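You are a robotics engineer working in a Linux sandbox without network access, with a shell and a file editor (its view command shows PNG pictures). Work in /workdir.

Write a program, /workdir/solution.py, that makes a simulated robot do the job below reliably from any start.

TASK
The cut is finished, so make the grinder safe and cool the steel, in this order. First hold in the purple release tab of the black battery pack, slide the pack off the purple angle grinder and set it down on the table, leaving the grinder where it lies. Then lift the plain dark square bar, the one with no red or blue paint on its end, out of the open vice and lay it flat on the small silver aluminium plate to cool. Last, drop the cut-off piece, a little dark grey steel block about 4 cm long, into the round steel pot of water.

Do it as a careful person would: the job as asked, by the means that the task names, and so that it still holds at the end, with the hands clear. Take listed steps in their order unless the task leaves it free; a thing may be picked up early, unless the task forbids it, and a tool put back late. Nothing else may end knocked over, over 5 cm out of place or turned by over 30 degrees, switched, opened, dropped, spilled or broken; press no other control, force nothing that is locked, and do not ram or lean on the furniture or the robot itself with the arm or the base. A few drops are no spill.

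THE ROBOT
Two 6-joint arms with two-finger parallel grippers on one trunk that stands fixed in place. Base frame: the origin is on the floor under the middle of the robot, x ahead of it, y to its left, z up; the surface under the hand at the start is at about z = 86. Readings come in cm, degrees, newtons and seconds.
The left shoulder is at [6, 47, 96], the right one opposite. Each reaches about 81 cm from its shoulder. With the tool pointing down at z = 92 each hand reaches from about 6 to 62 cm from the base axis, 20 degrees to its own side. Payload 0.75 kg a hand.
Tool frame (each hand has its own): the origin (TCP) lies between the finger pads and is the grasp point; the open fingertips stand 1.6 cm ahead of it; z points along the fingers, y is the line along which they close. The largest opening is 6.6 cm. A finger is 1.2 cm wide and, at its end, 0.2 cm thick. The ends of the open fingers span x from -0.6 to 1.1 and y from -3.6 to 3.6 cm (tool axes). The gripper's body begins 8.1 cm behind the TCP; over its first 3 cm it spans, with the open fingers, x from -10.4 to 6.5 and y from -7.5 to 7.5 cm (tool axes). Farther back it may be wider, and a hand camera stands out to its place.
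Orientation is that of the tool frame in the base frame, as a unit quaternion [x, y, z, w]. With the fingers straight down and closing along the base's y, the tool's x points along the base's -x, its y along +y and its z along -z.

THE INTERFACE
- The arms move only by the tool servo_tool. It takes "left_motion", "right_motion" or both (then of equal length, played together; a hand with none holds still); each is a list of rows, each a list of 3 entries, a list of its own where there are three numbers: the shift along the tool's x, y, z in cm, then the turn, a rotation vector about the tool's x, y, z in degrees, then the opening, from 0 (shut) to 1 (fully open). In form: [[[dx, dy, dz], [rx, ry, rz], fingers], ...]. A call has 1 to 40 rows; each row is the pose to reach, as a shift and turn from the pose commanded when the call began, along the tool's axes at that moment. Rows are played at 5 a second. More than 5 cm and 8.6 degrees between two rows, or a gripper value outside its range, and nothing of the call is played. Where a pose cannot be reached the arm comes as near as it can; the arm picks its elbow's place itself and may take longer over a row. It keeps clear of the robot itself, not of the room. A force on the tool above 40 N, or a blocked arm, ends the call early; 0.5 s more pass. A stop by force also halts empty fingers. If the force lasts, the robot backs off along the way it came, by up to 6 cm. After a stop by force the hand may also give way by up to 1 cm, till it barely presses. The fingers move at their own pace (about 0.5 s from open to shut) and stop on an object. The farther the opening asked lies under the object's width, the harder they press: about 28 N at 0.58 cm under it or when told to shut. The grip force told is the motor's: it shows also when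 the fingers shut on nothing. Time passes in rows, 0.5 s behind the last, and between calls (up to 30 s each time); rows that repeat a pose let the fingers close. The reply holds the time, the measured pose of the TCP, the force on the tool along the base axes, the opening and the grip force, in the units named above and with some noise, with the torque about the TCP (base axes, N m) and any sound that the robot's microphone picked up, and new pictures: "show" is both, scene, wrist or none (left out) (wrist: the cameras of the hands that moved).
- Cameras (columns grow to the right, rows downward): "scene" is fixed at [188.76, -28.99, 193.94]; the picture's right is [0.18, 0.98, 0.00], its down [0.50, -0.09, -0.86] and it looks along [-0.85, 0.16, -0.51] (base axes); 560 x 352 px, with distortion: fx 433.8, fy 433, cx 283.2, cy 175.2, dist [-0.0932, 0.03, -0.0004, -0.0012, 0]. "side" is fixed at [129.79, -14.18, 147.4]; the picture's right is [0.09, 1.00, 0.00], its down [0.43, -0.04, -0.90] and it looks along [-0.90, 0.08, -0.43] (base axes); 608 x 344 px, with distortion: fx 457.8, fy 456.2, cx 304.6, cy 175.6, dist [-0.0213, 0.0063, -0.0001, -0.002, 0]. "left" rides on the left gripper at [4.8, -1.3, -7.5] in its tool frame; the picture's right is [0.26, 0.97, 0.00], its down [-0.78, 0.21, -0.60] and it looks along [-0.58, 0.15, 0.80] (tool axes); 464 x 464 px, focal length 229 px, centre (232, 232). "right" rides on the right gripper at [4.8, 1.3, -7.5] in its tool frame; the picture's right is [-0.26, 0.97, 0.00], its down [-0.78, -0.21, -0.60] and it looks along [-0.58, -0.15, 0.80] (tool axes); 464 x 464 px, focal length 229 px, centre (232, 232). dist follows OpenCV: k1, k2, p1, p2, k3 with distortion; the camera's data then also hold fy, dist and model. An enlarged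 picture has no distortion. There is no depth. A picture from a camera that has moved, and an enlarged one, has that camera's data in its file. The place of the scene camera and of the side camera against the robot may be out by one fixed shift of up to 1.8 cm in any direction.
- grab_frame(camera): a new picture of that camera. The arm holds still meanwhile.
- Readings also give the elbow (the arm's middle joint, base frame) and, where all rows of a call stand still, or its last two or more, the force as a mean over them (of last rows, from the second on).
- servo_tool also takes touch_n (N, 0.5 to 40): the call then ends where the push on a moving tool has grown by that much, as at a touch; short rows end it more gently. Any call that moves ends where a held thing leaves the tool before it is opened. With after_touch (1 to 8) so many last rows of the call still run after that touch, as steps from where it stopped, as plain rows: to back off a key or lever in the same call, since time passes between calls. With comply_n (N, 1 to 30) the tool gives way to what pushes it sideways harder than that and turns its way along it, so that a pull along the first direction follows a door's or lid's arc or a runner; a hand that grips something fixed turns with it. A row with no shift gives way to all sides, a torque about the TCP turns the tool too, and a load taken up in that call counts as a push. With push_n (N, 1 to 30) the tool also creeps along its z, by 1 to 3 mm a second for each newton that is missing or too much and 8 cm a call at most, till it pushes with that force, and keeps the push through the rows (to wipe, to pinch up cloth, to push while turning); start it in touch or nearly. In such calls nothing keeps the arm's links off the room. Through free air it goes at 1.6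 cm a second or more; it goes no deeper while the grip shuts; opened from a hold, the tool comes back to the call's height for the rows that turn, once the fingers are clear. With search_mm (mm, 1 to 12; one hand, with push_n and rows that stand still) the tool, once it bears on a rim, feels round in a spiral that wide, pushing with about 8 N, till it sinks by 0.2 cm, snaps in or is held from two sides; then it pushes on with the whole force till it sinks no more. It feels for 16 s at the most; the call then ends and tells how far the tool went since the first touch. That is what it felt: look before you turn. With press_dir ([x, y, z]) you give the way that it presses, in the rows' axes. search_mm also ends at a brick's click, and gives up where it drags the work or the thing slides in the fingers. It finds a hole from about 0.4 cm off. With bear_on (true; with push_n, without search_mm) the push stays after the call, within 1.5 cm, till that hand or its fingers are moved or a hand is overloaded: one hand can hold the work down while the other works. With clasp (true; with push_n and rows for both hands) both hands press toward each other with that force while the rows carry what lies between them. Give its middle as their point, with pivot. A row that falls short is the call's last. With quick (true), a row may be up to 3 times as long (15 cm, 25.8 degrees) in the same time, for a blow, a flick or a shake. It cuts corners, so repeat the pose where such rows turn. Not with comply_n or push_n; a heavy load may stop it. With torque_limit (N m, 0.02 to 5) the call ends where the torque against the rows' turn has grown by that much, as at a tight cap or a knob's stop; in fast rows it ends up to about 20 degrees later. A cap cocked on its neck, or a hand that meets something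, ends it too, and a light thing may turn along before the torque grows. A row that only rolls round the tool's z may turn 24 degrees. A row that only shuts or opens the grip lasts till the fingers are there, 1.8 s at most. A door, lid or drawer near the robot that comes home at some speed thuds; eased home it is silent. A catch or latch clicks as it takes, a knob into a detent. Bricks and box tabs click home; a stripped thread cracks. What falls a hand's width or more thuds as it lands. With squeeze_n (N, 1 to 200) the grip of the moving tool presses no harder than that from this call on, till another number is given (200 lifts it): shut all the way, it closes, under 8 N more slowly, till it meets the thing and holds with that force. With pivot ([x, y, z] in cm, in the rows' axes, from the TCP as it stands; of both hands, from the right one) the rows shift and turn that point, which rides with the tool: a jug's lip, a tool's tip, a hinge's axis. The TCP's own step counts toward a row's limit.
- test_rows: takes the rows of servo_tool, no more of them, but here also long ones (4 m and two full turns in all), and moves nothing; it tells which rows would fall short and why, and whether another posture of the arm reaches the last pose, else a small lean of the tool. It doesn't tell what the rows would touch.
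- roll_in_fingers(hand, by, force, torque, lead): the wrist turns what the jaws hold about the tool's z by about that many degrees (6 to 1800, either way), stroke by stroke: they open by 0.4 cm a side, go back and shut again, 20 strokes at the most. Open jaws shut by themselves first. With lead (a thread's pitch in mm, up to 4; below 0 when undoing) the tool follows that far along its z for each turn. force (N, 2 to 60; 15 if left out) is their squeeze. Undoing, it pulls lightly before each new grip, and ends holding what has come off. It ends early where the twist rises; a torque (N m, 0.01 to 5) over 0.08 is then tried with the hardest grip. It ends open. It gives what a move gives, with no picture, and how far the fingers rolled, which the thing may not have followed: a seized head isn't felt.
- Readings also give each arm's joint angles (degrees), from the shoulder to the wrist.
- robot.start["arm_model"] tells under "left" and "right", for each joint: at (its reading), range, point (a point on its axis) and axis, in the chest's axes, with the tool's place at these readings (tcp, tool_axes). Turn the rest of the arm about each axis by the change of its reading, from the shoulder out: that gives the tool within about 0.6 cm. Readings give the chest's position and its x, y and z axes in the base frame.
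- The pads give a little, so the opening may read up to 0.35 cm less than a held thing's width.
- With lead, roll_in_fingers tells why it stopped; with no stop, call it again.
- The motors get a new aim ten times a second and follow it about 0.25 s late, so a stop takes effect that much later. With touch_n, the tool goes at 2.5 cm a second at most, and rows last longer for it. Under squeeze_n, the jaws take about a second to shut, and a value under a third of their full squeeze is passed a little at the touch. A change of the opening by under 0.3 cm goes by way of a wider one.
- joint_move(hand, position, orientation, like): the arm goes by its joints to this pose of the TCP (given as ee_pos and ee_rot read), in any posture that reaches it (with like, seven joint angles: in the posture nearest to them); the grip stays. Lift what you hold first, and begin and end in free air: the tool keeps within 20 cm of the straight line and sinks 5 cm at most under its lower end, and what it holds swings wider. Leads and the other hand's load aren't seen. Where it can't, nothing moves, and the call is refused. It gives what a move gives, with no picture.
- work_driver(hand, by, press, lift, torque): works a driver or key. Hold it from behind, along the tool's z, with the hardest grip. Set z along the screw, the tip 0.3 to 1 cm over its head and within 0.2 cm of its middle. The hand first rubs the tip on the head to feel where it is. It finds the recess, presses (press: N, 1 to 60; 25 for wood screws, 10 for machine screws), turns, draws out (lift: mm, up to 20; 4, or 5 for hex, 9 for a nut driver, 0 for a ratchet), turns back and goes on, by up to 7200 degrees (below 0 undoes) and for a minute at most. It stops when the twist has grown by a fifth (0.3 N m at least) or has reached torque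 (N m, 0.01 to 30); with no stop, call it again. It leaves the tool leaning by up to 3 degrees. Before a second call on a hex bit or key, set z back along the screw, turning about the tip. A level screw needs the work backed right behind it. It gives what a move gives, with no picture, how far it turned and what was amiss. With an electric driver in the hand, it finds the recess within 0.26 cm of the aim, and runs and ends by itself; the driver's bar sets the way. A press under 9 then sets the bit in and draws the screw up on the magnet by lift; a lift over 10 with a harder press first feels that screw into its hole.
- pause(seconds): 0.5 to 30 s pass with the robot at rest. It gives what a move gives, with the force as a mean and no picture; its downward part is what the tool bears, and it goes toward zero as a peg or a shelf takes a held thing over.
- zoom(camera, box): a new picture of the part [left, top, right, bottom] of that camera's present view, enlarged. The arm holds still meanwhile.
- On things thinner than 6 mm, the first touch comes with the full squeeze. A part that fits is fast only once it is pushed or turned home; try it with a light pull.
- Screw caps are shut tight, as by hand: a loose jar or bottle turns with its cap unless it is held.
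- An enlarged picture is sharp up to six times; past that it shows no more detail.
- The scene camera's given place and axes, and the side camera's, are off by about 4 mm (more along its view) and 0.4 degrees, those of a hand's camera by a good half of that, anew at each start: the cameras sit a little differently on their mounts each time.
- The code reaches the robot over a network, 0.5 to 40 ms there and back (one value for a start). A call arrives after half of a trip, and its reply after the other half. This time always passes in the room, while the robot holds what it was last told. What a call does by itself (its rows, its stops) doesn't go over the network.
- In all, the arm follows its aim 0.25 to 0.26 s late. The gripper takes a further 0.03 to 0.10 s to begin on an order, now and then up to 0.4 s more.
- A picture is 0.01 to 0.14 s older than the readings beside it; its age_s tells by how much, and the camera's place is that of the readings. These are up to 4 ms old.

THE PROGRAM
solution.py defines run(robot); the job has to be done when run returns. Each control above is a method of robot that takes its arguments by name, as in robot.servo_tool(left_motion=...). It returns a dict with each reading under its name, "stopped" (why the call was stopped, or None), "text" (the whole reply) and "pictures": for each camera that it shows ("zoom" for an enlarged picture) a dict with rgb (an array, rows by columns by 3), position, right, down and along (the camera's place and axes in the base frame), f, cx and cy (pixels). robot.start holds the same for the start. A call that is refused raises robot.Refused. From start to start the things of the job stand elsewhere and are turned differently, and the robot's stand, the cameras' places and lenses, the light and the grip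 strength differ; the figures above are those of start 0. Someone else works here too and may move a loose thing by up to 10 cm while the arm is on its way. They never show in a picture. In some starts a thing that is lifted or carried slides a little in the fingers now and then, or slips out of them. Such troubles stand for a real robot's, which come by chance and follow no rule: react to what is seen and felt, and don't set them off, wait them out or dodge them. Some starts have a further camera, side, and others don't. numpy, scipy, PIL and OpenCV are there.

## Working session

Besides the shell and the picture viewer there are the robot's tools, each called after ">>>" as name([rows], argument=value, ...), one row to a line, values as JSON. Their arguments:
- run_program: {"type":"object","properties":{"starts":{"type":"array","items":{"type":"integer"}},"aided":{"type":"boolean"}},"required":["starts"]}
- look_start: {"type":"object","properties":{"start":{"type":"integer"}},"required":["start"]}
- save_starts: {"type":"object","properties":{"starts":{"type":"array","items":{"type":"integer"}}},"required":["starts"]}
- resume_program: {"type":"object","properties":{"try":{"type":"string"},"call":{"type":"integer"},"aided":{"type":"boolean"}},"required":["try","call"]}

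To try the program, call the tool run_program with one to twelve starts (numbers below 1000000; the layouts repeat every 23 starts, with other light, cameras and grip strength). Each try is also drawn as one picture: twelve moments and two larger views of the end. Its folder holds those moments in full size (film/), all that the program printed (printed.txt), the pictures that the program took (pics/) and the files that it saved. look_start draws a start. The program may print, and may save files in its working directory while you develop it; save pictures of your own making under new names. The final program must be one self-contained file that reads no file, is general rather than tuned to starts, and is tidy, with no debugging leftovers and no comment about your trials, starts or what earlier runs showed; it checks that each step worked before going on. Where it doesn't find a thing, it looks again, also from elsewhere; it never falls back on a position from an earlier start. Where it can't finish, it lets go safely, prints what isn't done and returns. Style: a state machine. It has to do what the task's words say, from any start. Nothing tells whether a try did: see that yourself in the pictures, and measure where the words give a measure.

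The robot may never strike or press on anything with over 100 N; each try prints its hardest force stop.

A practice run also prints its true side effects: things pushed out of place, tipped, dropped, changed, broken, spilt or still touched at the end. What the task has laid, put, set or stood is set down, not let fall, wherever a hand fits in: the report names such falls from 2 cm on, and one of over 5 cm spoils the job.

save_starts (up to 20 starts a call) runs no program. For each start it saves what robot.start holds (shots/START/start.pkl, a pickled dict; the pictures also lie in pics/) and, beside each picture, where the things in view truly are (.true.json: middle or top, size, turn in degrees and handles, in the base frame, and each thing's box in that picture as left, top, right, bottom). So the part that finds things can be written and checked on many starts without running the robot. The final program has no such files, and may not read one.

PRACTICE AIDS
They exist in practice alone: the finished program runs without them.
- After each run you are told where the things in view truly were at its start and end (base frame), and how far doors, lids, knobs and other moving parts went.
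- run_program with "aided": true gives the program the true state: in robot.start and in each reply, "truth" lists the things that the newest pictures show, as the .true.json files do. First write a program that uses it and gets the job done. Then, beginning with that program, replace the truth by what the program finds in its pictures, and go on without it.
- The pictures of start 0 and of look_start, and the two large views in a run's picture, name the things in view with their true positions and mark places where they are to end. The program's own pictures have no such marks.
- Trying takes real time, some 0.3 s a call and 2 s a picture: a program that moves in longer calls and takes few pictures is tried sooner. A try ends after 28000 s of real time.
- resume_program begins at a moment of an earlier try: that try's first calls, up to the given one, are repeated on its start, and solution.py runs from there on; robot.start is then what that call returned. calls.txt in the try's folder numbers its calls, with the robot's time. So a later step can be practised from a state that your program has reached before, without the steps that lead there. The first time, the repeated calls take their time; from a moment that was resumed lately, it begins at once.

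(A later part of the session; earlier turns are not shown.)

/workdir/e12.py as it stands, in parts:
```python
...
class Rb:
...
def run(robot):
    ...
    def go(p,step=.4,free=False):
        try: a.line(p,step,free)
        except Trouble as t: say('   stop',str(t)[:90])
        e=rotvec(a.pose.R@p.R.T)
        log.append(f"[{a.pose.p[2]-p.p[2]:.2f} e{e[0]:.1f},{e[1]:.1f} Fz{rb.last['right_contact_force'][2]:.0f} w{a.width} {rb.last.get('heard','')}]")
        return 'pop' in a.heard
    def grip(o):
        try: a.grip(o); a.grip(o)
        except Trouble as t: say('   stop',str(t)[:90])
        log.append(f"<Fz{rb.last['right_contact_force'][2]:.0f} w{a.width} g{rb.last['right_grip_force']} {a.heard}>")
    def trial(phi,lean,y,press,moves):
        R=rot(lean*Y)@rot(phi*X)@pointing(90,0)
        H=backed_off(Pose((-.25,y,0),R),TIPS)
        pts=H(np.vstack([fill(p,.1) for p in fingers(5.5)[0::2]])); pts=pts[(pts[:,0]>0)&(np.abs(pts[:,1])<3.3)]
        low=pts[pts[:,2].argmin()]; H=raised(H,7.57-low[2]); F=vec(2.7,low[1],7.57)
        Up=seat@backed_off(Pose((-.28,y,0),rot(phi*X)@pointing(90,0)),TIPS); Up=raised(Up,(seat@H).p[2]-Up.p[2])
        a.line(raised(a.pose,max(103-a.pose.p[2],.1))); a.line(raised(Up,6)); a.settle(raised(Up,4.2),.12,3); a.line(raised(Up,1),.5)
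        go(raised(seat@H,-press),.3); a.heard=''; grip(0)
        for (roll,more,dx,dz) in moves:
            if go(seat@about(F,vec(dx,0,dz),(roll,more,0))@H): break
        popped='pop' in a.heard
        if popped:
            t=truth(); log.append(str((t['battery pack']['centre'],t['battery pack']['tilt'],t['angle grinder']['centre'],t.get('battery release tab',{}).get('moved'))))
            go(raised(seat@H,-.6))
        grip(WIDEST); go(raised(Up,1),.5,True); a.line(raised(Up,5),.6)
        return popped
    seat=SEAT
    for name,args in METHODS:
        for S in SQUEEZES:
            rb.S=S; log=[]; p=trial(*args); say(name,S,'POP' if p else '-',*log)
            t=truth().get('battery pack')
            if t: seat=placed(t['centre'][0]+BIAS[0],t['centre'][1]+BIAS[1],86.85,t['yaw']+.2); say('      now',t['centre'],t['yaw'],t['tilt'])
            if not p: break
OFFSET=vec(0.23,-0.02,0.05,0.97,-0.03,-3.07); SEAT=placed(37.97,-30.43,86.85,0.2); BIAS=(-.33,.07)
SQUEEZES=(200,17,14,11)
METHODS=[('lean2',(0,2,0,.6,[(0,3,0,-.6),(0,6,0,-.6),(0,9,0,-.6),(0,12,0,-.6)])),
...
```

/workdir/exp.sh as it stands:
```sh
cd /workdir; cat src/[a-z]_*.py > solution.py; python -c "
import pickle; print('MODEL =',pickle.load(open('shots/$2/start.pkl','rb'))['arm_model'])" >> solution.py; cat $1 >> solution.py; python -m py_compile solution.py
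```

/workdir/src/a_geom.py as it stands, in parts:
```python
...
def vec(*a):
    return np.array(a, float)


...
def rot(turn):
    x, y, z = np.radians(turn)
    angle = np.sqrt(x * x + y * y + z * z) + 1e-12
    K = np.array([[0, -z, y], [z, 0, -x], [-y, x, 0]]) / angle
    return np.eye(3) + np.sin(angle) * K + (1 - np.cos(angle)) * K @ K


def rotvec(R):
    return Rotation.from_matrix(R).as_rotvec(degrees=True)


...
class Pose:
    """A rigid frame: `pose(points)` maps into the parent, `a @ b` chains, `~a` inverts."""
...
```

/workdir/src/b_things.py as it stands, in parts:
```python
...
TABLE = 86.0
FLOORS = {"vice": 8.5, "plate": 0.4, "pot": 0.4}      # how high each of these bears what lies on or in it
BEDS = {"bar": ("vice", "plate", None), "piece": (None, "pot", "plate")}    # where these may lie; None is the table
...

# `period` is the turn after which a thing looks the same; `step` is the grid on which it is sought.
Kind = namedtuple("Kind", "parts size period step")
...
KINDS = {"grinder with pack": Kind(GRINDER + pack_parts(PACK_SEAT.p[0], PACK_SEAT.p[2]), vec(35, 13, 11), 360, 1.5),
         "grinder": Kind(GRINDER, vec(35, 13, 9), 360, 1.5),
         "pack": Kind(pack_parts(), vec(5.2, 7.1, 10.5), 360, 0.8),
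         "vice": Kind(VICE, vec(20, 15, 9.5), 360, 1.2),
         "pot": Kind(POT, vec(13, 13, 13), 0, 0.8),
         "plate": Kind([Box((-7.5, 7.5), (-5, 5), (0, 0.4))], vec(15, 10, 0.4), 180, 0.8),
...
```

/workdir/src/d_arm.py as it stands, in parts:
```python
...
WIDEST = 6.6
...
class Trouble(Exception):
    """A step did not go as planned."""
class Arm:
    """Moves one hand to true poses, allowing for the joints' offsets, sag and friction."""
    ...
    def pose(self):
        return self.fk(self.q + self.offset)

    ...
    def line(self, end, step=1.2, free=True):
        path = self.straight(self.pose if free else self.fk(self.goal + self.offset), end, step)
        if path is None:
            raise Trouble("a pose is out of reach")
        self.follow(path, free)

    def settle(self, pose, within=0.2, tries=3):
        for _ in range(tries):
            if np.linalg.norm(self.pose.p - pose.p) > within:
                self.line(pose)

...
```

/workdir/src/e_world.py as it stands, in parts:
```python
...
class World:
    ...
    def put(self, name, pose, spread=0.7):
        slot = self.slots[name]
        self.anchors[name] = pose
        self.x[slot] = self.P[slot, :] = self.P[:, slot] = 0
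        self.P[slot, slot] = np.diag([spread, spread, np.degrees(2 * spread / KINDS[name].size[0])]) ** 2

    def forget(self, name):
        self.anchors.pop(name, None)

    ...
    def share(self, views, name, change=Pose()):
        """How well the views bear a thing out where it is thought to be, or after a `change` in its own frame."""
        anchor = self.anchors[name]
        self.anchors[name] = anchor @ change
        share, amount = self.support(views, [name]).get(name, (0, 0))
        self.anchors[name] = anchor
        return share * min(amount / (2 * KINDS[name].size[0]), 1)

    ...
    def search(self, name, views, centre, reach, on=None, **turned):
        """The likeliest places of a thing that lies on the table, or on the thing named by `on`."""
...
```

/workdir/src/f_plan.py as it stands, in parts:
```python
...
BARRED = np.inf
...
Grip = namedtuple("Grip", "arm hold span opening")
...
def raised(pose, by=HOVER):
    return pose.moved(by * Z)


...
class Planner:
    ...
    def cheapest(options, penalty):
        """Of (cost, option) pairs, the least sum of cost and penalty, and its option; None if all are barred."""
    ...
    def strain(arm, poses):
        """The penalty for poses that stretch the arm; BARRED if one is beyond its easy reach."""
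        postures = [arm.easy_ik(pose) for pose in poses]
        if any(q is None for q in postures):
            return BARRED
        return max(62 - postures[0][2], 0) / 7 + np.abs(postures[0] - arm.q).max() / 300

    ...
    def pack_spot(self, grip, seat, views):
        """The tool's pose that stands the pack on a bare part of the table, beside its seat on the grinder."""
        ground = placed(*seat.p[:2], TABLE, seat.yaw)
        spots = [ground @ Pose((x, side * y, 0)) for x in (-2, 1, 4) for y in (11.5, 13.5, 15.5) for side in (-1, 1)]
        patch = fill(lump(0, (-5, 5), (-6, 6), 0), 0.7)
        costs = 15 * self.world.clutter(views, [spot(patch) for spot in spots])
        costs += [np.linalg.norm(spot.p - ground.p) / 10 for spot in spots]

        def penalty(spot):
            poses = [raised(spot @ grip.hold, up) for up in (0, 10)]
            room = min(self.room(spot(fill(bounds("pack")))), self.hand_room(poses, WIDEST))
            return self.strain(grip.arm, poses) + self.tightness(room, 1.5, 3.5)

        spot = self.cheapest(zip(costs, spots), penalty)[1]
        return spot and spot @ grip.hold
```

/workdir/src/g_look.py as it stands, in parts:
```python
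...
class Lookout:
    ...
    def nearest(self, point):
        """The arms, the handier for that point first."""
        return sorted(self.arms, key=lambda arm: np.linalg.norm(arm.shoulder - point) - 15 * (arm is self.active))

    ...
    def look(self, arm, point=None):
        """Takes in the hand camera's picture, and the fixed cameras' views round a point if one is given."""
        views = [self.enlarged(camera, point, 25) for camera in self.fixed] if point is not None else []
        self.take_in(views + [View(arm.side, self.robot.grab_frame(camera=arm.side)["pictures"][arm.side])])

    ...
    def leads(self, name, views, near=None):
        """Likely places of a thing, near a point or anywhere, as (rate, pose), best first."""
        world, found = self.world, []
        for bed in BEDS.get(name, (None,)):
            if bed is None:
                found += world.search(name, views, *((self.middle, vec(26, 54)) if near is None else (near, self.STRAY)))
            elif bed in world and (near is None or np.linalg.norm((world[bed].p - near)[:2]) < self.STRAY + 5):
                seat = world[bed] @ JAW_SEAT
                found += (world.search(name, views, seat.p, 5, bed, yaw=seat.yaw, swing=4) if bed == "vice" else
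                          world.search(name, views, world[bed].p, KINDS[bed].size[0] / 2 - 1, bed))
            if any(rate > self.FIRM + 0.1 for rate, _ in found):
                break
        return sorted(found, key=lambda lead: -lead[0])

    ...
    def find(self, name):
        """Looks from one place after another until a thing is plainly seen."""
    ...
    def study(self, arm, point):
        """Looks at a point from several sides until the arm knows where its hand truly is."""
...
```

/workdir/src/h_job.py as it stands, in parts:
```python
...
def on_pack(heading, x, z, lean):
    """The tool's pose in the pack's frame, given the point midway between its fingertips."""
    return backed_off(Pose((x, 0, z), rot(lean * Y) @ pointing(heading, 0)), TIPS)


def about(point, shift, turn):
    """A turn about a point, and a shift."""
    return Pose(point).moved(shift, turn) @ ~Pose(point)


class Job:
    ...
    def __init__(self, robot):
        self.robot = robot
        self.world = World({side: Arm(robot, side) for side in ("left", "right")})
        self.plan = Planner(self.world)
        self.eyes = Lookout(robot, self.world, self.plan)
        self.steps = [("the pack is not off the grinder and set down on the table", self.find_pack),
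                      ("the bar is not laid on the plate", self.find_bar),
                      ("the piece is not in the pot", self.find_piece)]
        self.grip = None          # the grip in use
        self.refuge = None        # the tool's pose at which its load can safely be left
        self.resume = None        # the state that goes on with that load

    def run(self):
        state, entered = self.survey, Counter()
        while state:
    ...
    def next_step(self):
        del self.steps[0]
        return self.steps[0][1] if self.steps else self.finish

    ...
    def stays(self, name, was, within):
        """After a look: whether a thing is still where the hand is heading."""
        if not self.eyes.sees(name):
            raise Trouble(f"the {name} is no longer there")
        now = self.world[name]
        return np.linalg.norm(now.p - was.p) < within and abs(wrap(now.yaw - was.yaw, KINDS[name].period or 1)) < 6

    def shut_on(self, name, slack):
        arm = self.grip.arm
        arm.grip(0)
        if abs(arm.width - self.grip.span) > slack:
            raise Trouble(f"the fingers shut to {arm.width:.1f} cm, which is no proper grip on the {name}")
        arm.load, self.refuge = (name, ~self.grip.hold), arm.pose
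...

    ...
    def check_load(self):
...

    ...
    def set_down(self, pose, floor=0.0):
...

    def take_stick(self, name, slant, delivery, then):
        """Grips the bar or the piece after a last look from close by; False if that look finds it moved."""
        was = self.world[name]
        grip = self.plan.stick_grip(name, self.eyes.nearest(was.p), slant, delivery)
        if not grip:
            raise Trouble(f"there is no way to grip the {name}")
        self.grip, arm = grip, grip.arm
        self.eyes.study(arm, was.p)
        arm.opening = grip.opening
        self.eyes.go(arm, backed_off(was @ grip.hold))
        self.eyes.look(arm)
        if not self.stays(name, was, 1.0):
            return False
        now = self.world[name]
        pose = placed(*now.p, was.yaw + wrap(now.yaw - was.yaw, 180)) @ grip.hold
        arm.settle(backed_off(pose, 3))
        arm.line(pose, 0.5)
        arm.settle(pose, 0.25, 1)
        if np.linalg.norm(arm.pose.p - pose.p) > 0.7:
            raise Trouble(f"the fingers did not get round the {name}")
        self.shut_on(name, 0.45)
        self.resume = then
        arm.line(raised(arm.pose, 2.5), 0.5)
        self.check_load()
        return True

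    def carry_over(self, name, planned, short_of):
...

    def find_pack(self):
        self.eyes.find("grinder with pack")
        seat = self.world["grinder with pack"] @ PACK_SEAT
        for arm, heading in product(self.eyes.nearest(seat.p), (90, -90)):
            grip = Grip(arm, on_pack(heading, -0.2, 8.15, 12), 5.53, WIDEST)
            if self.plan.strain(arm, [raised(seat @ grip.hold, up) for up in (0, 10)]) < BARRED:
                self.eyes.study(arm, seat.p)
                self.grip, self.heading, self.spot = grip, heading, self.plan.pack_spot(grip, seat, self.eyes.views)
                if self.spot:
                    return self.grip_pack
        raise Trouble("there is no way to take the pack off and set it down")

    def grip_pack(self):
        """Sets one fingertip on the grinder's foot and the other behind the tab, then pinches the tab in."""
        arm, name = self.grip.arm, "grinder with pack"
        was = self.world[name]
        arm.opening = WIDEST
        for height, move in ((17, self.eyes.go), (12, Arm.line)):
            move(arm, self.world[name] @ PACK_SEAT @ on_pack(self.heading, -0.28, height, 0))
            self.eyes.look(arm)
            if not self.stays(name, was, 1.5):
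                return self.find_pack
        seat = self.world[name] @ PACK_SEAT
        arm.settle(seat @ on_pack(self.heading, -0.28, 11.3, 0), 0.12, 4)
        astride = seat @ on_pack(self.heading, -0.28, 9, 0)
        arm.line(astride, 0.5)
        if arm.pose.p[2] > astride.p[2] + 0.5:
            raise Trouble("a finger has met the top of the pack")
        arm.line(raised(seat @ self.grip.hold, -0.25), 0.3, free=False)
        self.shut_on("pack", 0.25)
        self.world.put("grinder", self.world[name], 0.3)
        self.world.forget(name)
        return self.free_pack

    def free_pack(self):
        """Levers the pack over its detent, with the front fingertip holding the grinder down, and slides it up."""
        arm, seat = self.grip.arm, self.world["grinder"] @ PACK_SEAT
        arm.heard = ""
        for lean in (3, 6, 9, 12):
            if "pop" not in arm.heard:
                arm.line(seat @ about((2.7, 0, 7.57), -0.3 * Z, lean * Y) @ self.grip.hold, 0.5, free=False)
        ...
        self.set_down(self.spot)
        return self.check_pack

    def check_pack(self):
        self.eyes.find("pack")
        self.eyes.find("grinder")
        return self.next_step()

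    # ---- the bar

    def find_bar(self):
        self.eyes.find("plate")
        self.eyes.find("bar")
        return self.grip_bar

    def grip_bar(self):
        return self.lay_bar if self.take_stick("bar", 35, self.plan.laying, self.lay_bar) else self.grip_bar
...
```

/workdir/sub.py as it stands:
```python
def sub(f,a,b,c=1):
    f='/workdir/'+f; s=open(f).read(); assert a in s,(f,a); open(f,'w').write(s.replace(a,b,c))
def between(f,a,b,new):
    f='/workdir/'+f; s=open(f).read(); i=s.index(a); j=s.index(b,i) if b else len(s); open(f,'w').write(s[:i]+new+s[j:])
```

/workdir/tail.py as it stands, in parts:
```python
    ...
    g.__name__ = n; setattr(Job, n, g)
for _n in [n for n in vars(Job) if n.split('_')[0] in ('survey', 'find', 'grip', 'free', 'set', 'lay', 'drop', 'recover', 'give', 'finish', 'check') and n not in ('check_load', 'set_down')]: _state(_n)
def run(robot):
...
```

>>> resume_program(try="018_start1", call=15, aided=true)

```text
start 1: the program crashed; ended at 240 s after 107 calls; force stops 0; side effects: none; picture: runs/020_start1/film.png
truly, at the start (base frame, cm): angle grinder middle [52.4, -34.7, 90.8], turned 0.0 degrees; square steel bar middle [47.6, -7.5, 95.1], turned 90.0 degrees; aluminium coupon middle [53.0, 28.3, 86.2], turned -53.0 degrees; steel sample middle [30.8, 10.0, 86.6], turned 132.0 degrees; quench pot middle [33.0, -10.0, 92.5], turned 90.0 degrees; battery release tab middle [35.5, -30.5, 96.2], turned to -0.0 degrees (shut 0.0, open 14.0); battery pack middle [38.3, -30.5, 92.1], turned 0.0 degrees; ear defenders middle [40.0, 60.0, 90.1], turned 90.0 degrees; vice jaw middle [54.0, -10.0, 92.5], slid to 3.0 (shut 0.0, open 3.2)
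truly, at the end (base frame, cm): angle grinder middle [53.3, -34.5, 90.8], turned 0.0 degrees; square steel bar middle [47.6, -7.5, 95.1], turned 90.0 degrees; aluminium coupon middle [53.0, 28.3, 86.2], turned -53.0 degrees; steel sample middle [30.8, 10.0, 86.6], turned 132.0 degrees; quench pot middle [33.0, -10.0, 92.5], turned 90.0 degrees; battery pack middle [28.8, -30.2, 88.6], turned -180.0 degrees; vice jaw middle [54.0, -10.0, 92.5], slid to 3.0 (shut 0.0, open 3.2); cut-off disc middle [66.3, -30.4, 94.3], turned to 0.0 degrees (shut 0.0, open 360.0); ear defenders middle [40.0, 60.0, 90.1], turned 90.0 degrees; vice screw handle middle [65.0, -10.0, 91.6], turned to 2700.0 degrees (shut 0.0, open 2880.0)
truly, parts that move: battery release tab turns from 0 (shut) to 14 (open) degrees: -0 at the start, -0 to 14 on the way, -0 at the end; vice jaw slides from 0 (shut) to 32 (open) mm: 30 at the start, 30 to 30 on the way, 30 at the end; grinder switch slides from 0 (shut) to 12 (open) mm: 0 at the start, 0 to 0 on the way, 0 at the end; cut-off disc turns from 0 (shut) to 360 (open) degrees: 0 at the start, 0 to 0 on the way, 0 at the end; vice screw handle turns from 0 (shut) to 2880 (open) degrees: 2700 at the start, 2700 to 2700 on the way, 2700 at the end
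Traceback (most recent call last):
  File "solution.py", line 1467, in run
    rb.S=S; log=[]; p=trial(*args); say(name,S,'POP' if p else '-',*log)
                      ~~~~~^^^^^^^
  File "solution.py", line 1454, in trial
    a.line(raised(a.pose,max(103-a.pose.p[2],.1))); a.line(raised(Up,6)); a.settle(raised(Up,4.2),.12,3); a.line(raised(Up,1),.5)
                                                    ~~~~~~^^^^^^^^^^^^^^
  File "solution.py", line 574, in line
    raise Trouble("a pose is out of reach")
<run_path>.Trouble: a pose is out of reach
```

```bash
cd /workdir; cat runs/020_start1/out.txt
```

```text
lean2 200 - [0.57 e0.3,-1.0 Fz15 w6.55 ] <Fz8 w5.32 g21.7 click> [0.54 e0.3,-1.1 Fz2 w5.31 ] [0.56 e0.4,-1.2 Fz2 w5.41 ] [0.61 e0.3,-1.3 Fz4 w5.51 ] [0.61 e0.1,-1.1 Fz4 w5.6 ] <Fz7 w6.38 g0.1 click> [-0.11 e-0.0,-0.1 Fz2 w6.6 ]
      now [38.4, -30.5, 92.1] 0.0 0
hard 200 - [0.76 e0.4,-0.9 Fz9 w6.5 ] <Fz9 w5.53 g21.7 click> [1.10 e0.5,-1.8 Fz11 w5.59 ] [1.17 e0.4,-1.5 Fz14 w5.68 ] [1.20 e0.5,-1.8 Fz14 w5.75 ] <Fz22 w6.32 g0.0 click> [-0.34 e-0.5,0.5 Fz2 w6.6 ]
      now [38.3, -30.5, 92.1] 0.0 0
push 200 POP [0.56 e0.1,-0.4 Fz6 w6.48 ] <Fz7 w5.47 g21.6 click> [0.60 e0.3,-0.4 Fz5 w5.48 ] [0.64 e0.2,-0.8 Fz4 w5.57 ] [0.66 e0.5,-0.6 Fz7 w5.58 pop] ([38.4, -30.4, 92.3], 3, [52.6, -34.6, 90.8], None) [0.58 e0.5,-1.7 Fz9 w5.45 snap] <Fz6 w6.62 g0.0 clickpopsnap> [-0.17 e-0.4,-0.0 Fz2 w6.62 ]
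      now [38.5, -30.4, 92.1] 0.0 0
push 17 POP [0.62 e0.3,-0.4 Fz3 w6.52 ] <Fz7 w5.47 g15.1 click> [0.61 e0.1,0.0 Fz6 w5.49 ] [0.61 e0.0,-0.4 Fz4 w5.57 ] [0.66 e0.1,-0.8 Fz5 w5.66 ] [0.68 e0.7,-1.0 Fz6 w5.64 pop] ([38.8, -30.3, 92.2], 3, [52.9, -34.6, 90.8], None) [0.63 e0.4,-1.0 Fz8 w5.49 ] <Fz7 w6.6 g0.1 clickpop> [-0.05 e-0.2,0.2 Fz2 w6.6 ]
      now [38.5, -30.3, 92.1] 0.0 0
push 14 - [0.56 e0.2,-0.9 Fz6 w6.53 ] <Fz2 w5.49 g11.4 click> [0.34 e0.0,0.1 Fz2 w5.44 ] [0.36 e0.1,-0.3 Fz3 w5.44 ] [0.40 e0.1,-0.1 Fz3 w5.44 ] [0.44 e0.1,0.2 Fz2 w5.33 click] <Fz10 w6.39 g0.1 clickclick> [-0.16 e-0.2,0.3 Fz1 w6.59 ]
      now [37.8, -30.3, 92.1] 0.0 0
t45 200 - [-0.21 e0.3,-0.0 Fz4 w6.59 ] <Fz4 w5.36 g21.5 > [-0.29 e-0.2,-0.3 Fz-4 w5.38 ] [-0.23 e-0.1,-0.4 Fz-6 w5.36 ] [-0.23 e-0.2,-0.1 Fz-5 w5.36 ] <Fz-1 w6.63 g0.1 > [-0.29 e0.1,0.3 Fz-2 w6.63 ]
      now [28.8, -30.2, 88.6] -180.0 90
```

View /workdir/runs/020_start1/film.png

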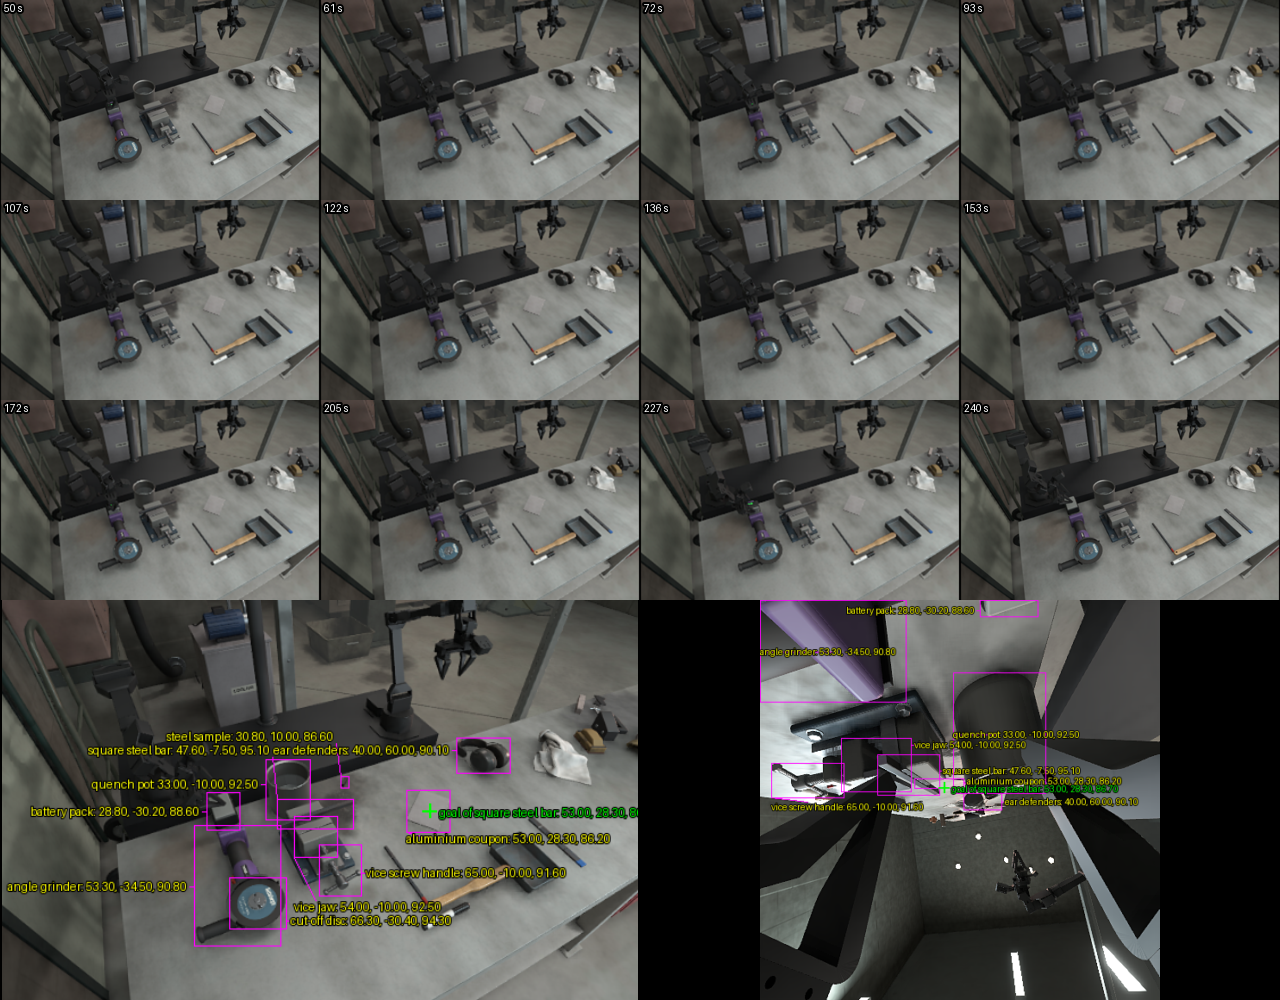

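```bash
cd /workdir; python - <<'E'
from sub import *
sub('e12.py',"""            go(raised(seat@H,-.6))
""","""            a.heard=''; go(raised(seat@H,-.6))
            for k in (4,8,12):
                if 'snap' not in a.heard: go(seat@about(F,vec(0,0,-.6),(0,-k,0))@H)
            go(raised(a.pose,.1),.4,True)
""")
sub('e12.py',"""Fz{rb.last['right_contact_force'][2]:.0f} w{a.width} {rb""","""F{rb.last['right_contact_force'][0]:.0f},{rb.last['right_contact_force'][2]:.0f} x{a.pose.p[0]-p.p[0]:.2f} w{a.width} {rb""")
sub('e12.py',"e{e[0]:.1f},{e[1]:.1f} ","")
between('e12.py',"SQUEEZES=(",None,"""SQUEEZES=(17,14)
def seq(dx,dz): return [(0,k,dx,dz) for k in (0,3,6,9,12)]
METHODS=[('p1.0 l10',(0,10,0,.4,seq(1.0,-.5))),('p1.0 l6',(0,6,0,.4,seq(1.0,-.5))),('p.6 l6',(0,6,0,.4,seq(.6,-.5))),('p1.5 l10',(0,10,0,.4,seq(1.5,-.5))),('p.3 l10',(0,10,0,.4,seq(.3,-.5)))]
""")
E
bash exp.sh e12.py 1
```

```text
(no output)
```

>>> resume_program(try="018_start1", call=15, aided=true)

```text
start 1: the program ran to its end; ended at 266 s after 111 calls; force stops 0; side effects: none; picture: runs/021_start1/film.png
truly, at the start (base frame, cm): angle grinder middle [52.4, -34.7, 90.8], turned 0.0 degrees; square steel bar middle [47.6, -7.5, 95.1], turned 90.0 degrees; aluminium coupon middle [53.0, 28.3, 86.2], turned -53.0 degrees; steel sample middle [30.8, 10.0, 86.6], turned 132.0 degrees; quench pot middle [33.0, -10.0, 92.5], turned 90.0 degrees; battery release tab middle [35.5, -30.5, 96.2], turned to -0.0 degrees (shut 0.0, open 14.0); battery pack middle [38.3, -30.5, 92.1], turned 0.0 degrees; ear defenders middle [40.0, 60.0, 90.1], turned 90.0 degrees; vice jaw middle [54.0, -10.0, 92.5], slid to 3.0 (shut 0.0, open 3.2)
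truly, at the end (base frame, cm): angle grinder middle [53.6, -34.5, 90.8], turned 0.0 degrees; square steel bar middle [47.6, -7.5, 95.1], turned 90.0 degrees; aluminium coupon middle [53.0, 28.3, 86.2], turned -53.0 degrees; steel sample middle [30.8, 10.0, 86.6], turned 132.0 degrees; quench pot middle [33.0, -10.0, 92.5], turned 90.0 degrees; battery pack middle [29.3, -30.8, 88.6], turned -152.0 degrees; vice jaw middle [54.0, -10.0, 92.5], slid to 3.0 (shut 0.0, open 3.2); ear defenders middle [40.0, 60.0, 90.1], turned 90.0 degrees; cut-off disc middle [66.6, -30.4, 94.3], turned to -0.0 degrees (shut 0.0, open 360.0); vice screw handle middle [65.0, -10.0, 91.6], turned to 2700.0 degrees (shut 0.0, open 2880.0)
truly, parts that move: battery release tab turns from 0 (shut) to 14 (open) degrees: -0 at the start, -0 to 14 on the way, -0 at the end; vice jaw slides from 0 (shut) to 32 (open) mm: 30 at the start, 30 to 30 on the way, 30 at the end; grinder switch slides from 0 (shut) to 12 (open) mm: 0 at the start, 0 to 0 on the way, 0 at the end; cut-off disc turns from 0 (shut) to 360 (open) degrees: 0 at the start, 0 to 0 on the way, -0 at the end; vice screw handle turns from 0 (shut) to 2880 (open) degrees: 2700 at the start, 2700 to 2700 on the way, 2700 at the end
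```

```bash
cd /workdir; cat runs/021_start1/out.txt
```

```text
p1.0 l10 17 POP [0.46 F-15,2 x0.21 w6.55 ] <Fz6 w5.5 g15.4 click> [0.53 F-23,4 x-0.19 w5.48 ] [0.53 F-20,2 x-0.09 w5.6 ] [0.55 F-22,3 x-0.16 w5.68 ] [0.62 F-16,5 x0.06 w5.65 pop] ([39.0, -30.3, 92.2], 4, [53.1, -34.6, 90.8], None) [0.70 F15,7 x0.31 w5.47 ] [0.65 F15,9 x0.24 w5.4 ] [0.60 F15,8 x0.24 w5.41 ] [0.64 F14,8 x0.27 w5.41 ] [0.01 F-5,-12 x-0.08 w5.41 ] <Fz-7 w6.57 g0.0 > [0.05 F-12,-4 x0.15 w6.57 ]
      now [38.2, -30.7, 92.1] 1.0 0
p1.0 l10 14 - [-0.07 F-12,-4 x0.12 w6.57 ] <Fz-0 w5.52 g12.3 click> [0.03 F-22,1 x-0.34 w5.48 ] [0.03 F-22,-0 x-0.22 w5.48 ] [0.07 F-21,-4 x-0.26 w5.49 ] [0.16 F-22,-1 x-0.25 w5.49 ] [0.15 F-24,2 x-0.26 w5.48 ] <Fz5 w6.35 g0.1 click> [-0.20 F14,2 x0.11 w6.59 ]
      now [29.3, -30.8, 88.6] -152.0 90
p1.0 l6 17 - [-0.32 F11,2 x-0.17 w6.59 ] <Fz-3 w0.01 g14.5 > [-0.31 F12,0 x0.07 w0.01 ] [-0.23 F11,1 x-0.11 w0.01 ] [-0.45 F10,2 x-0.15 w0.01 ] [-0.41 F10,2 x-0.07 w0.01 ] [-0.46 F10,2 x-0.13 w0.01 ] <Fz-3 w6.56 g0.0 > [-0.08 F-9,-5 x-0.12 w6.56 ]
      now [29.3, -30.8, 88.6] -152.0 90
p.6 l6 17 - [-0.17 F10,2 x-0.15 w6.56 ] <Fz-1 w0.0 g8.2 > [-0.29 F12,2 x-0.05 w0.0 ] [-0.28 F11,2 x-0.08 w0.0 ] [-0.19 F11,2 x-0.05 w0.0 ] [-0.25 F10,3 x-0.18 w0.0 ] [-0.26 F10,2 x-0.15 w0.0 ] <Fz-3 w6.6 g0.1 > [-0.04 F-10,-4 x0.01 w6.6 ]
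      now [29.3, -30.8, 88.6] -152.0 90
p1.5 l10 17 - [-0.04 F11,2 x0.03 w6.6 ] <Fz-3 w0.0 g17.6 > [-0.10 F11,-1 x-0.04 w0.0 ] [-0.19 F11,2 x-0.03 w0.0 ] [-0.22 F10,2 x-0.06 w0.0 ] [-0.11 F9,2 x0.04 w0.0 ] [-0.22 F10,2 x0.00 w0.0 ] <Fz-3 w6.59 g0.1 > [0.02 F-9,-4 x0.02 w6.59 ]
      now [29.3, -30.8, 88.6] -152.0 90
p.3 l10 17 - [-0.15 F10,2 x-0.10 w6.59 ] <Fz-1 w0.0 g15.0 > [-0.25 F12,3 x0.01 w0.0 ] [-0.24 F9,2 x0.03 w0.0 ] [-0.29 F11,2 x-0.10 w0.0 ] [-0.20 F10,3 x-0.14 w0.0 ] [-0.20 F8,1 x-0.03 w0.0 ] <Fz-3 w6.56 g0.0 > [0.02 F-9,-4 x-0.08 w6.56 ]
      now [29.3, -30.8, 88.6] -152.0 90
```

```bash
cd /workdir; python - <<'E'
from sub import *
between('e12.py',"            a.heard=''; go(raised(seat@H,-.6))","        grip(WIDEST)","            return True\n")
sub('e12.py',"            if not p: break","            if p: return")
between('e12.py',"SQUEEZES=(",None,"""SQUEEZES=(12,14,17,200)
def seq(dx,dz): return [(0,k,dx,dz) for k in (0,3,6,9,12)]
METHODS=[('p.8 l6 z.8',(0,6,0,.4,seq(.8,-.8)))]
""")
E
bash exp.sh e12.py 1
```

```text
(no output)
```

>>> resume_program(try="018_start1", call=15, aided=true)

```text
start 1: the program ran to its end; ended at 135 s after 49 calls; force stops 0; side effects: angle grinder is still touched; battery a is still touched; battery a release is still touched; picture: runs/022_start1/film.png
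truly, at the start (base frame, cm): angle grinder middle [52.4, -34.7, 90.8], turned 0.0 degrees; square steel bar middle [47.6, -7.5, 95.1], turned 90.0 degrees; aluminium coupon middle [53.0, 28.3, 86.2], turned -53.0 degrees; steel sample middle [30.8, 10.0, 86.6], turned 132.0 degrees; quench pot middle [33.0, -10.0, 92.5], turned 90.0 degrees; battery release tab middle [35.5, -30.5, 96.2], turned to -0.0 degrees (shut 0.0, open 14.0); battery pack middle [38.3, -30.5, 92.1], turned 0.0 degrees; ear defenders middle [40.0, 60.0, 90.1], turned 90.0 degrees; vice jaw middle [54.0, -10.0, 92.5], slid to 3.0 (shut 0.0, open 3.2)
truly, at the end (base frame, cm): angle grinder middle [53.4, -34.4, 90.8], turned 0.0 degrees; square steel bar middle [47.6, -7.5, 95.1], turned 90.0 degrees; aluminium coupon middle [53.0, 28.3, 86.2], turned -53.0 degrees; steel sample middle [30.8, 10.0, 86.6], turned 132.0 degrees; quench pot middle [33.0, -10.0, 92.5], turned 90.0 degrees; battery release tab middle [37.0, -30.1, 96.3], turned to 14.0 degrees (shut 0.0, open 14.0); battery pack middle [39.3, -30.1, 92.2], turned 0.0 degrees; vice jaw middle [54.0, -10.0, 92.5], slid to 3.0 (shut 0.0, open 3.2); cut-off disc middle [66.4, -30.3, 94.3], turned to 0.0 degrees (shut 0.0, open 360.0); vice screw handle middle [65.0, -10.0, 91.6], turned to 2700.0 degrees (shut 0.0, open 2880.0); ear defenders middle [40.0, 60.0, 90.1], turned 90.0 degrees
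truly, parts that move: battery release tab turns from 0 (shut) to 14 (open) degrees: -0 at the start, -0 to 14 on the way, 14 at the end; vice jaw slides from 0 (shut) to 32 (open) mm: 30 at the start, 30 to 30 on the way, 30 at the end; grinder switch slides from 0 (shut) to 12 (open) mm: 0 at the start, 0 to 0 on the way, 0 at the end; cut-off disc turns from 0 (shut) to 360 (open) degrees: 0 at the start, 0 to 0 on the way, 0 at the end; vice screw handle turns from 0 (shut) to 2880 (open) degrees: 2700 at the start, 2700 to 2700 on the way, 2700 at the end
```

```bash
cd /workdir; cat runs/022_start1/out.txt; sed -i "s/^METHODS=.*/METHODS=[('p1 l11 z1.1',(0,11,0,.4,seq(1.0,-1.1)))]/" e12.py; bash exp.sh e12.py 1
```

```text
p.8 l6 z.8 12 - [0.41 F-14,4 x0.07 w6.5 ] <Fz7 w5.47 g10.0 > [0.77 F-20,12 x-0.25 w5.41 click] [0.80 F-21,8 x-0.16 w5.45 ] [0.79 F-22,7 x-0.24 w5.54 ] [0.84 F-19,9 x-0.18 w5.62 ] [0.86 F-21,9 x-0.23 w5.74 ] <Fz13 w6.41 g0.0 click> [-0.43 F21,-2 x0.16 w6.61 ]
      now [38.5, -30.4, 92.1] 0.0 0
p.8 l6 z.8 14 - [0.43 F-15,6 x0.08 w6.49 ] <Fz8 w5.44 g11.8 click> [0.72 F-24,10 x-0.21 w5.38 ] [0.73 F-23,9 x-0.17 w5.41 ] [0.76 F-22,7 x-0.22 w5.53 ] [0.80 F-24,8 x-0.20 w5.65 ] [0.86 F-22,10 x-0.20 w5.73 ] <Fz14 w6.32 g0.1 click> [-0.51 F21,-2 x0.24 w6.6 ]
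      now [38.8, -30.2, 92.1] 0.0 0
p.8 l6 z.8 17 POP [0.42 F-14,2 x0.14 w6.51 ] <Fz7 w5.39 g14.4 click> [0.79 F-22,12 x-0.20 w5.39 ] [0.80 F-21,7 x-0.04 w5.45 ] [0.79 F-24,7 x-0.15 w5.53 ] [0.80 F-21,5 x-0.14 w5.62 ] [0.89 F-17,9 x0.00 w5.61 pop] ([39.3, -30.1, 92.2], 3, [53.4, -34.4, 90.8], None)
      now [39.3, -30.1, 92.2] 0.0 3
```

>>> resume_program(try="018_start1", call=15, aided=true)

```text
start 1: the program ran to its end; ended at 176 s after 69 calls; force stops 0; side effects: angle grinder is still touched; battery a is still touched; battery a release is still touched; picture: runs/023_start1/film.png
truly, at the start (base frame, cm): angle grinder middle [52.4, -34.7, 90.8], turned 0.0 degrees; square steel bar middle [47.6, -7.5, 95.1], turned 90.0 degrees; aluminium coupon middle [53.0, 28.3, 86.2], turned -53.0 degrees; steel sample middle [30.8, 10.0, 86.6], turned 132.0 degrees; quench pot middle [33.0, -10.0, 92.5], turned 90.0 degrees; battery release tab middle [35.5, -30.5, 96.2], turned to -0.0 degrees (shut 0.0, open 14.0); battery pack middle [38.3, -30.5, 92.1], turned 0.0 degrees; ear defenders middle [40.0, 60.0, 90.1], turned 90.0 degrees; vice jaw middle [54.0, -10.0, 92.5], slid to 3.0 (shut 0.0, open 3.2)
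truly, at the end (base frame, cm): angle grinder middle [54.7, -34.2, 90.8], turned -1.0 degrees; square steel bar middle [47.6, -7.5, 95.1], turned 90.0 degrees; aluminium coupon middle [53.0, 28.3, 86.2], turned -53.0 degrees; steel sample middle [30.8, 10.0, 86.6], turned 132.0 degrees; quench pot middle [33.0, -10.0, 92.5], turned 90.0 degrees; battery release tab middle [38.2, -29.8, 96.4], turned to 14.0 degrees (shut 0.0, open 14.0); battery pack middle [40.5, -29.8, 92.3], turned -1.0 degrees; vice jaw middle [54.0, -10.0, 92.5], slid to 3.0 (shut 0.0, open 3.2); cut-off disc middle [67.7, -30.1, 94.3], turned to -0.0 degrees (shut 0.0, open 360.0); vice screw handle middle [65.0, -10.0, 91.6], turned to 2700.0 degrees (shut 0.0, open 2880.0); ear defenders middle [40.0, 60.0, 90.1], turned 90.0 degrees
truly, parts that move: battery release tab turns from 0 (shut) to 14 (open) degrees: -0 at the start, -0 to 14 on the way, 14 at the end; vice jaw slides from 0 (shut) to 32 (open) mm: 30 at the start, 30 to 30 on the way, 30 at the end; grinder switch slides from 0 (shut) to 12 (open) mm: 0 at the start, 0 to 0 on the way, 0 at the end; cut-off disc turns from 0 (shut) to 360 (open) degrees: 0 at the start, 0 to 0 on the way, -0 at the end; vice screw handle turns from 0 (shut) to 2880 (open) degrees: 2700 at the start, 2700 to 2700 on the way, 2700 at the end
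```

```bash
cd /workdir; cat runs/023_start1/out.txt
```

```text
p1 l11 z1.1 12 - [0.47 F-14,2 x0.22 w6.57 ] <Fz4 w5.53 g10.6 click> [1.09 F-24,14 x-0.20 w5.51 ] [1.09 F-22,8 x-0.03 w5.6 ] [1.18 F-23,9 x-0.10 w5.7 ] [1.23 F-21,11 x-0.15 w5.76 ] [1.27 F-22,11 x-0.13 w5.81 ] <Fz15 w6.32 g0.1 click> [-0.32 F22,-2 x0.39 w6.59 ]
      now [38.8, -30.4, 92.1] 0.0 0
p1 l11 z1.1 14 - [0.50 F-14,3 x0.07 w6.52 ] <Fz6 w5.53 g12.6 click> [1.07 F-25,14 x-0.24 w5.53 ] [1.08 F-23,10 x-0.16 w5.57 ] [1.18 F-23,10 x-0.12 w5.7 ] [1.20 F-15,16 x-0.17 w5.79 ] [1.22 F-23,12 x-0.16 w5.82 ] <Fz18 w6.27 g0.1 click> [-0.30 F21,-3 x0.30 w6.6 ]
      now [39.4, -30.2, 92.1] 0.0 0
p1 l11 z1.1 17 - [0.44 F-13,2 x0.08 w6.56 ] <Fz7 w5.5 g15.6 click> [1.11 F-24,14 x-0.31 w5.48 ] [1.08 F-24,10 x-0.19 w5.57 ] [1.16 F-24,18 x-0.12 w5.67 ] [1.17 F-22,10 x-0.07 w5.74 ] [1.21 F-21,10 x-0.09 w5.78 ] <Fz18 w6.4 g0.0 click> [-0.45 F23,-2 x0.28 w6.6 ]
      now [39.9, -30.1, 92.1] 0.0 0
p1 l11 z1.1 200 POP [0.45 F-14,4 x0.12 w6.55 ] <Fz6 w5.47 g22.0 click> [1.09 F-25,12 x-0.19 w5.47 ] [1.09 F-24,9 x-0.08 w5.57 ] [1.14 F-20,13 x-0.11 w5.58 pop] ([40.5, -29.8, 92.3], 3, [54.7, -34.2, 90.8], None)
      now [40.5, -29.8, 92.3] -1.0 3
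```

```bash
cd /workdir; python - <<'E'
from sub import *
between('src/b_things.py','FLOORS =','# `period`','''FLOORS = {"grinder": 0.85, "vice": 8.5, "plate": 0.4, "pot": 0.4}      # how high these bear what lies on or in them
BEDS = {"pack": (None, "grinder"), "bar": ("vice", "plate", None), "piece": (None, "pot", "plate")}   # None: the table
PACK_SEAT = Pose((-14.0, 0, FLOORS["grinder"]))       # the pack on its rails, in the grinder's frame
SEATS = {"grinder": PACK_SEAT, "vice": Pose((-4.1, 0, FLOORS["vice"]), rot(90 * Z))}
FULCRUM = vec(2.7, 0, 7.57)                           # the top of the grinder's foot, in the seated pack's frame

''')
between('src/g_look.py','''            elif bed in world and (near''','''            if any(rate > self.FIRM''','''            elif bed in world:
                seat = world[bed] @ SEATS.get(bed, Pose())
                if near is None or np.linalg.norm((seat.p - near)[:2]) < self.STRAY + 5:
                    found += (world.search(name, views, seat.p, 5, bed, yaw=seat.yaw, swing=4) if bed in SEATS else
                              world.search(name, views, seat.p, KINDS[bed].size[0] / 2 - 1, bed))
''')
sub('src/h_job.py','''        self.resume = None        # the state that goes on with that load
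''','''        self.resume = None        # the state that goes on with that load
        self.heading = None       # which way round the hand takes the pack
        self.spot = None          # where the pack is to stand
''')
between('src/h_job.py','    def find_pack','    # ---- the bar','''    def find_pack(self):
        if "grinder" in self.world:
            return self.check_pack
        self.eyes.find("grinder with pack")
        seat = self.world["grinder with pack"] @ PACK_SEAT
        for arm, heading in product(self.eyes.nearest(seat.p), (90, -90)):
            grip = Grip(arm, on_pack(heading, -0.2, 8.05, 10), 5.5, WIDEST)
            if self.plan.strain(arm, [raised(seat @ grip.hold, up) for up in (0, 10)]) < BARRED:
                self.eyes.study(arm, seat.p)
                self.grip, self.heading, self.spot = grip, heading, self.plan.pack_spot(grip, seat, self.eyes.views)
                if self.spot:
                    return self.grip_pack
        raise Trouble("there is no way to take the pack off and set it down")

    def grip_pack(self):
        """Sets one fingertip on the grinder's foot and the other behind the tab, then pinches the tab in."""
        arm, name = self.grip.arm, "grinder with pack"
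        was = self.world[name]
        arm.opening = WIDEST
        for height, move in ((17, self.eyes.go), (12, Arm.line)):
            move(arm, self.world[name] @ PACK_SEAT @ on_pack(self.heading, -0.28, height, 0))
            self.eyes.look(arm)
            if not self.stays(name, was, 1.5):
                return self.find_pack
        seat = self.world[name] @ PACK_SEAT
        arm.settle(seat @ on_pack(self.heading, -0.28, 11.3, 0), 0.12, 4)
        astride = seat @ on_pack(self.heading, -0.28, 9, 0)
        arm.line(astride, 0.5)
        if arm.pose.p[2] > astride.p[2] + 0.5:
            raise Trouble("a finger has met the top of the pack")
        arm.line(raised(seat @ self.grip.hold, -0.35), 0.3, free=False)
        self.shut_on("pack", 0.25)
        self.world.put("grinder", self.world[name], 0.7)
        self.world.forget(name)
        self.resume = self.free_pack
        return self.free_pack

    def free_pack(self):
        """Levers the pack over its detent; the front fingertip holds the grinder down, and a push adds to the grip."""
        arm, seat, hold = self.grip.arm, self.world["grinder"] @ PACK_SEAT, self.grip.hold
        levers = [about(FULCRUM, (push, 0, -0.55), lean * Y) for push in (0.7, 1.3) for lean in range(0, 13, 3)]
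        while arm.heard.rfind("pop") <= arm.heard.rfind("snap"):
            if not levers:
                self.resume = None
                raise Trouble("the pack does not come free")
            arm.line(seat @ levers.pop(0) @ hold, 0.5, free=False)
        lean = rotvec((~seat @ arm.pose @ ~hold).R)[1]
        self.grip = self.grip._replace(hold=about(FULCRUM, 0, max(lean - 3, 0) * Y) @ hold)
        arm.load, self.resume = ("pack", ~self.grip.hold), self.slide_pack
        return self.slide_pack

    def slide_pack(self):
        arm, seat = self.grip.arm, self.world["grinder"] @ PACK_SEAT
        arm.line(raised(seat @ self.grip.hold, 3), 0.3)
        self.check_load()
        self.eyes.look(arm, seat.p)
        tipped = max(self.world.share(self.eyes.views, "grinder", about(15 * X, 0, tilt * Y)) for tilt in (4, 5, 6))
        if tipped > self.world.share(self.eyes.views, "grinder"):
            arm.heard, self.resume = "", None
            raise Trouble("the grinder came up with the pack")
        arm.line(raised(seat @ self.grip.hold, 9.5), 0.6)
        self.refuge, self.resume = self.spot @ self.grip.hold, self.set_pack
        return self.set_pack

    def set_pack(self):
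        arm, pose = self.grip.arm, self.spot @ self.grip.hold
        arm.line(Pose((*pose.p[:2], arm.pose.p[2]), pose.R))
        self.set_down(pose)
        return self.check_pack

    def check_pack(self):
        world = self.world
        self.eyes.find("pack")
        self.eyes.find("grinder")
        if np.linalg.norm((world["grinder"](PACK_SEAT.p) - world["pack"].p)[:2]) > 4:
            return self.next_step()
        world.put("grinder with pack", world["grinder"])
        world.forget("grinder")
        world.forget("pack")
        return self.find_pack

''')
sub('src/f_plan.py','''The tool's pose that stands the pack on a bare part of the table, beside its seat on the grinder.''','''A bare part of the table, beside the pack's seat on the grinder, where the hand can stand it.''')
sub('src/f_plan.py','''        spot = self.cheapest(zip(costs, spots), penalty)[1]
        return spot and spot @ grip.hold
''','''        return self.cheapest(zip(costs, spots), penalty)[1]
''')
sub('tail.py',"'free', 'set',","'free', 'slide', 'set',")
E
grep -n JAW_SEAT src/* t*.py; ./build.sh
```

```text
(no output)
```

>>> run_program(starts=[1], aided=true)

```text
start 1: the program ran to its end; ended at 298 s after 118 calls; force stops 0; side effects: none; picture: runs/024_start1/film.png
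truly, at the start (base frame, cm): angle grinder middle [52.4, -34.7, 90.8], turned 0.0 degrees; square steel bar middle [47.6, -7.5, 95.1], turned 90.0 degrees; aluminium coupon middle [53.0, 28.3, 86.2], turned -53.0 degrees; steel sample middle [30.8, 10.0, 86.6], turned 132.0 degrees; quench pot middle [33.0, -10.0, 92.5], turned 90.0 degrees; battery release tab middle [35.5, -30.5, 96.2], turned to -0.0 degrees (shut 0.0, open 14.0); battery pack middle [38.3, -30.5, 92.1], turned 0.0 degrees; ear defenders middle [40.0, 60.0, 90.1], turned 90.0 degrees; vice jaw middle [54.0, -10.0, 92.5], slid to 3.0 (shut 0.0, open 3.2)
truly, at the end (base frame, cm): angle grinder middle [52.7, -34.6, 90.8], turned 0.0 degrees; square steel bar middle [52.8, 27.7, 87.0], turned 130.0 degrees; aluminium coupon middle [52.8, 27.8, 86.2], turned -51.0 degrees; steel sample middle [33.5, -11.9, 87.0], turned 123.0 degrees; quench pot middle [33.0, -10.0, 92.5], turned 90.0 degrees; battery release tab middle [35.7, -44.6, 95.3], turned to -0.0 degrees (shut 0.0, open 14.0); battery pack middle [38.5, -44.6, 91.2], turned 0.0 degrees; ear defenders middle [40.0, 60.0, 90.1], turned 90.0 degrees
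truly, parts that move: battery release tab turns from 0 (shut) to 14 (open) degrees: -0 at the start, -0 to 14 on the way, -0 at the end; vice jaw slides from 0 (shut) to 32 (open) mm: 30 at the start, 30 to 30 on the way, 30 at the end; grinder switch slides from 0 (shut) to 12 (open) mm: 0 at the start, 0 to 0 on the way, -0 at the end; cut-off disc turns from 0 (shut) to 360 (open) degrees: 0 at the start, 0 to 0 on the way, 0 at the end; vice screw handle turns from 0 (shut) to 2880 (open) degrees: 2700 at the start, 2700 to 2700 on the way, 2700 at the end
```

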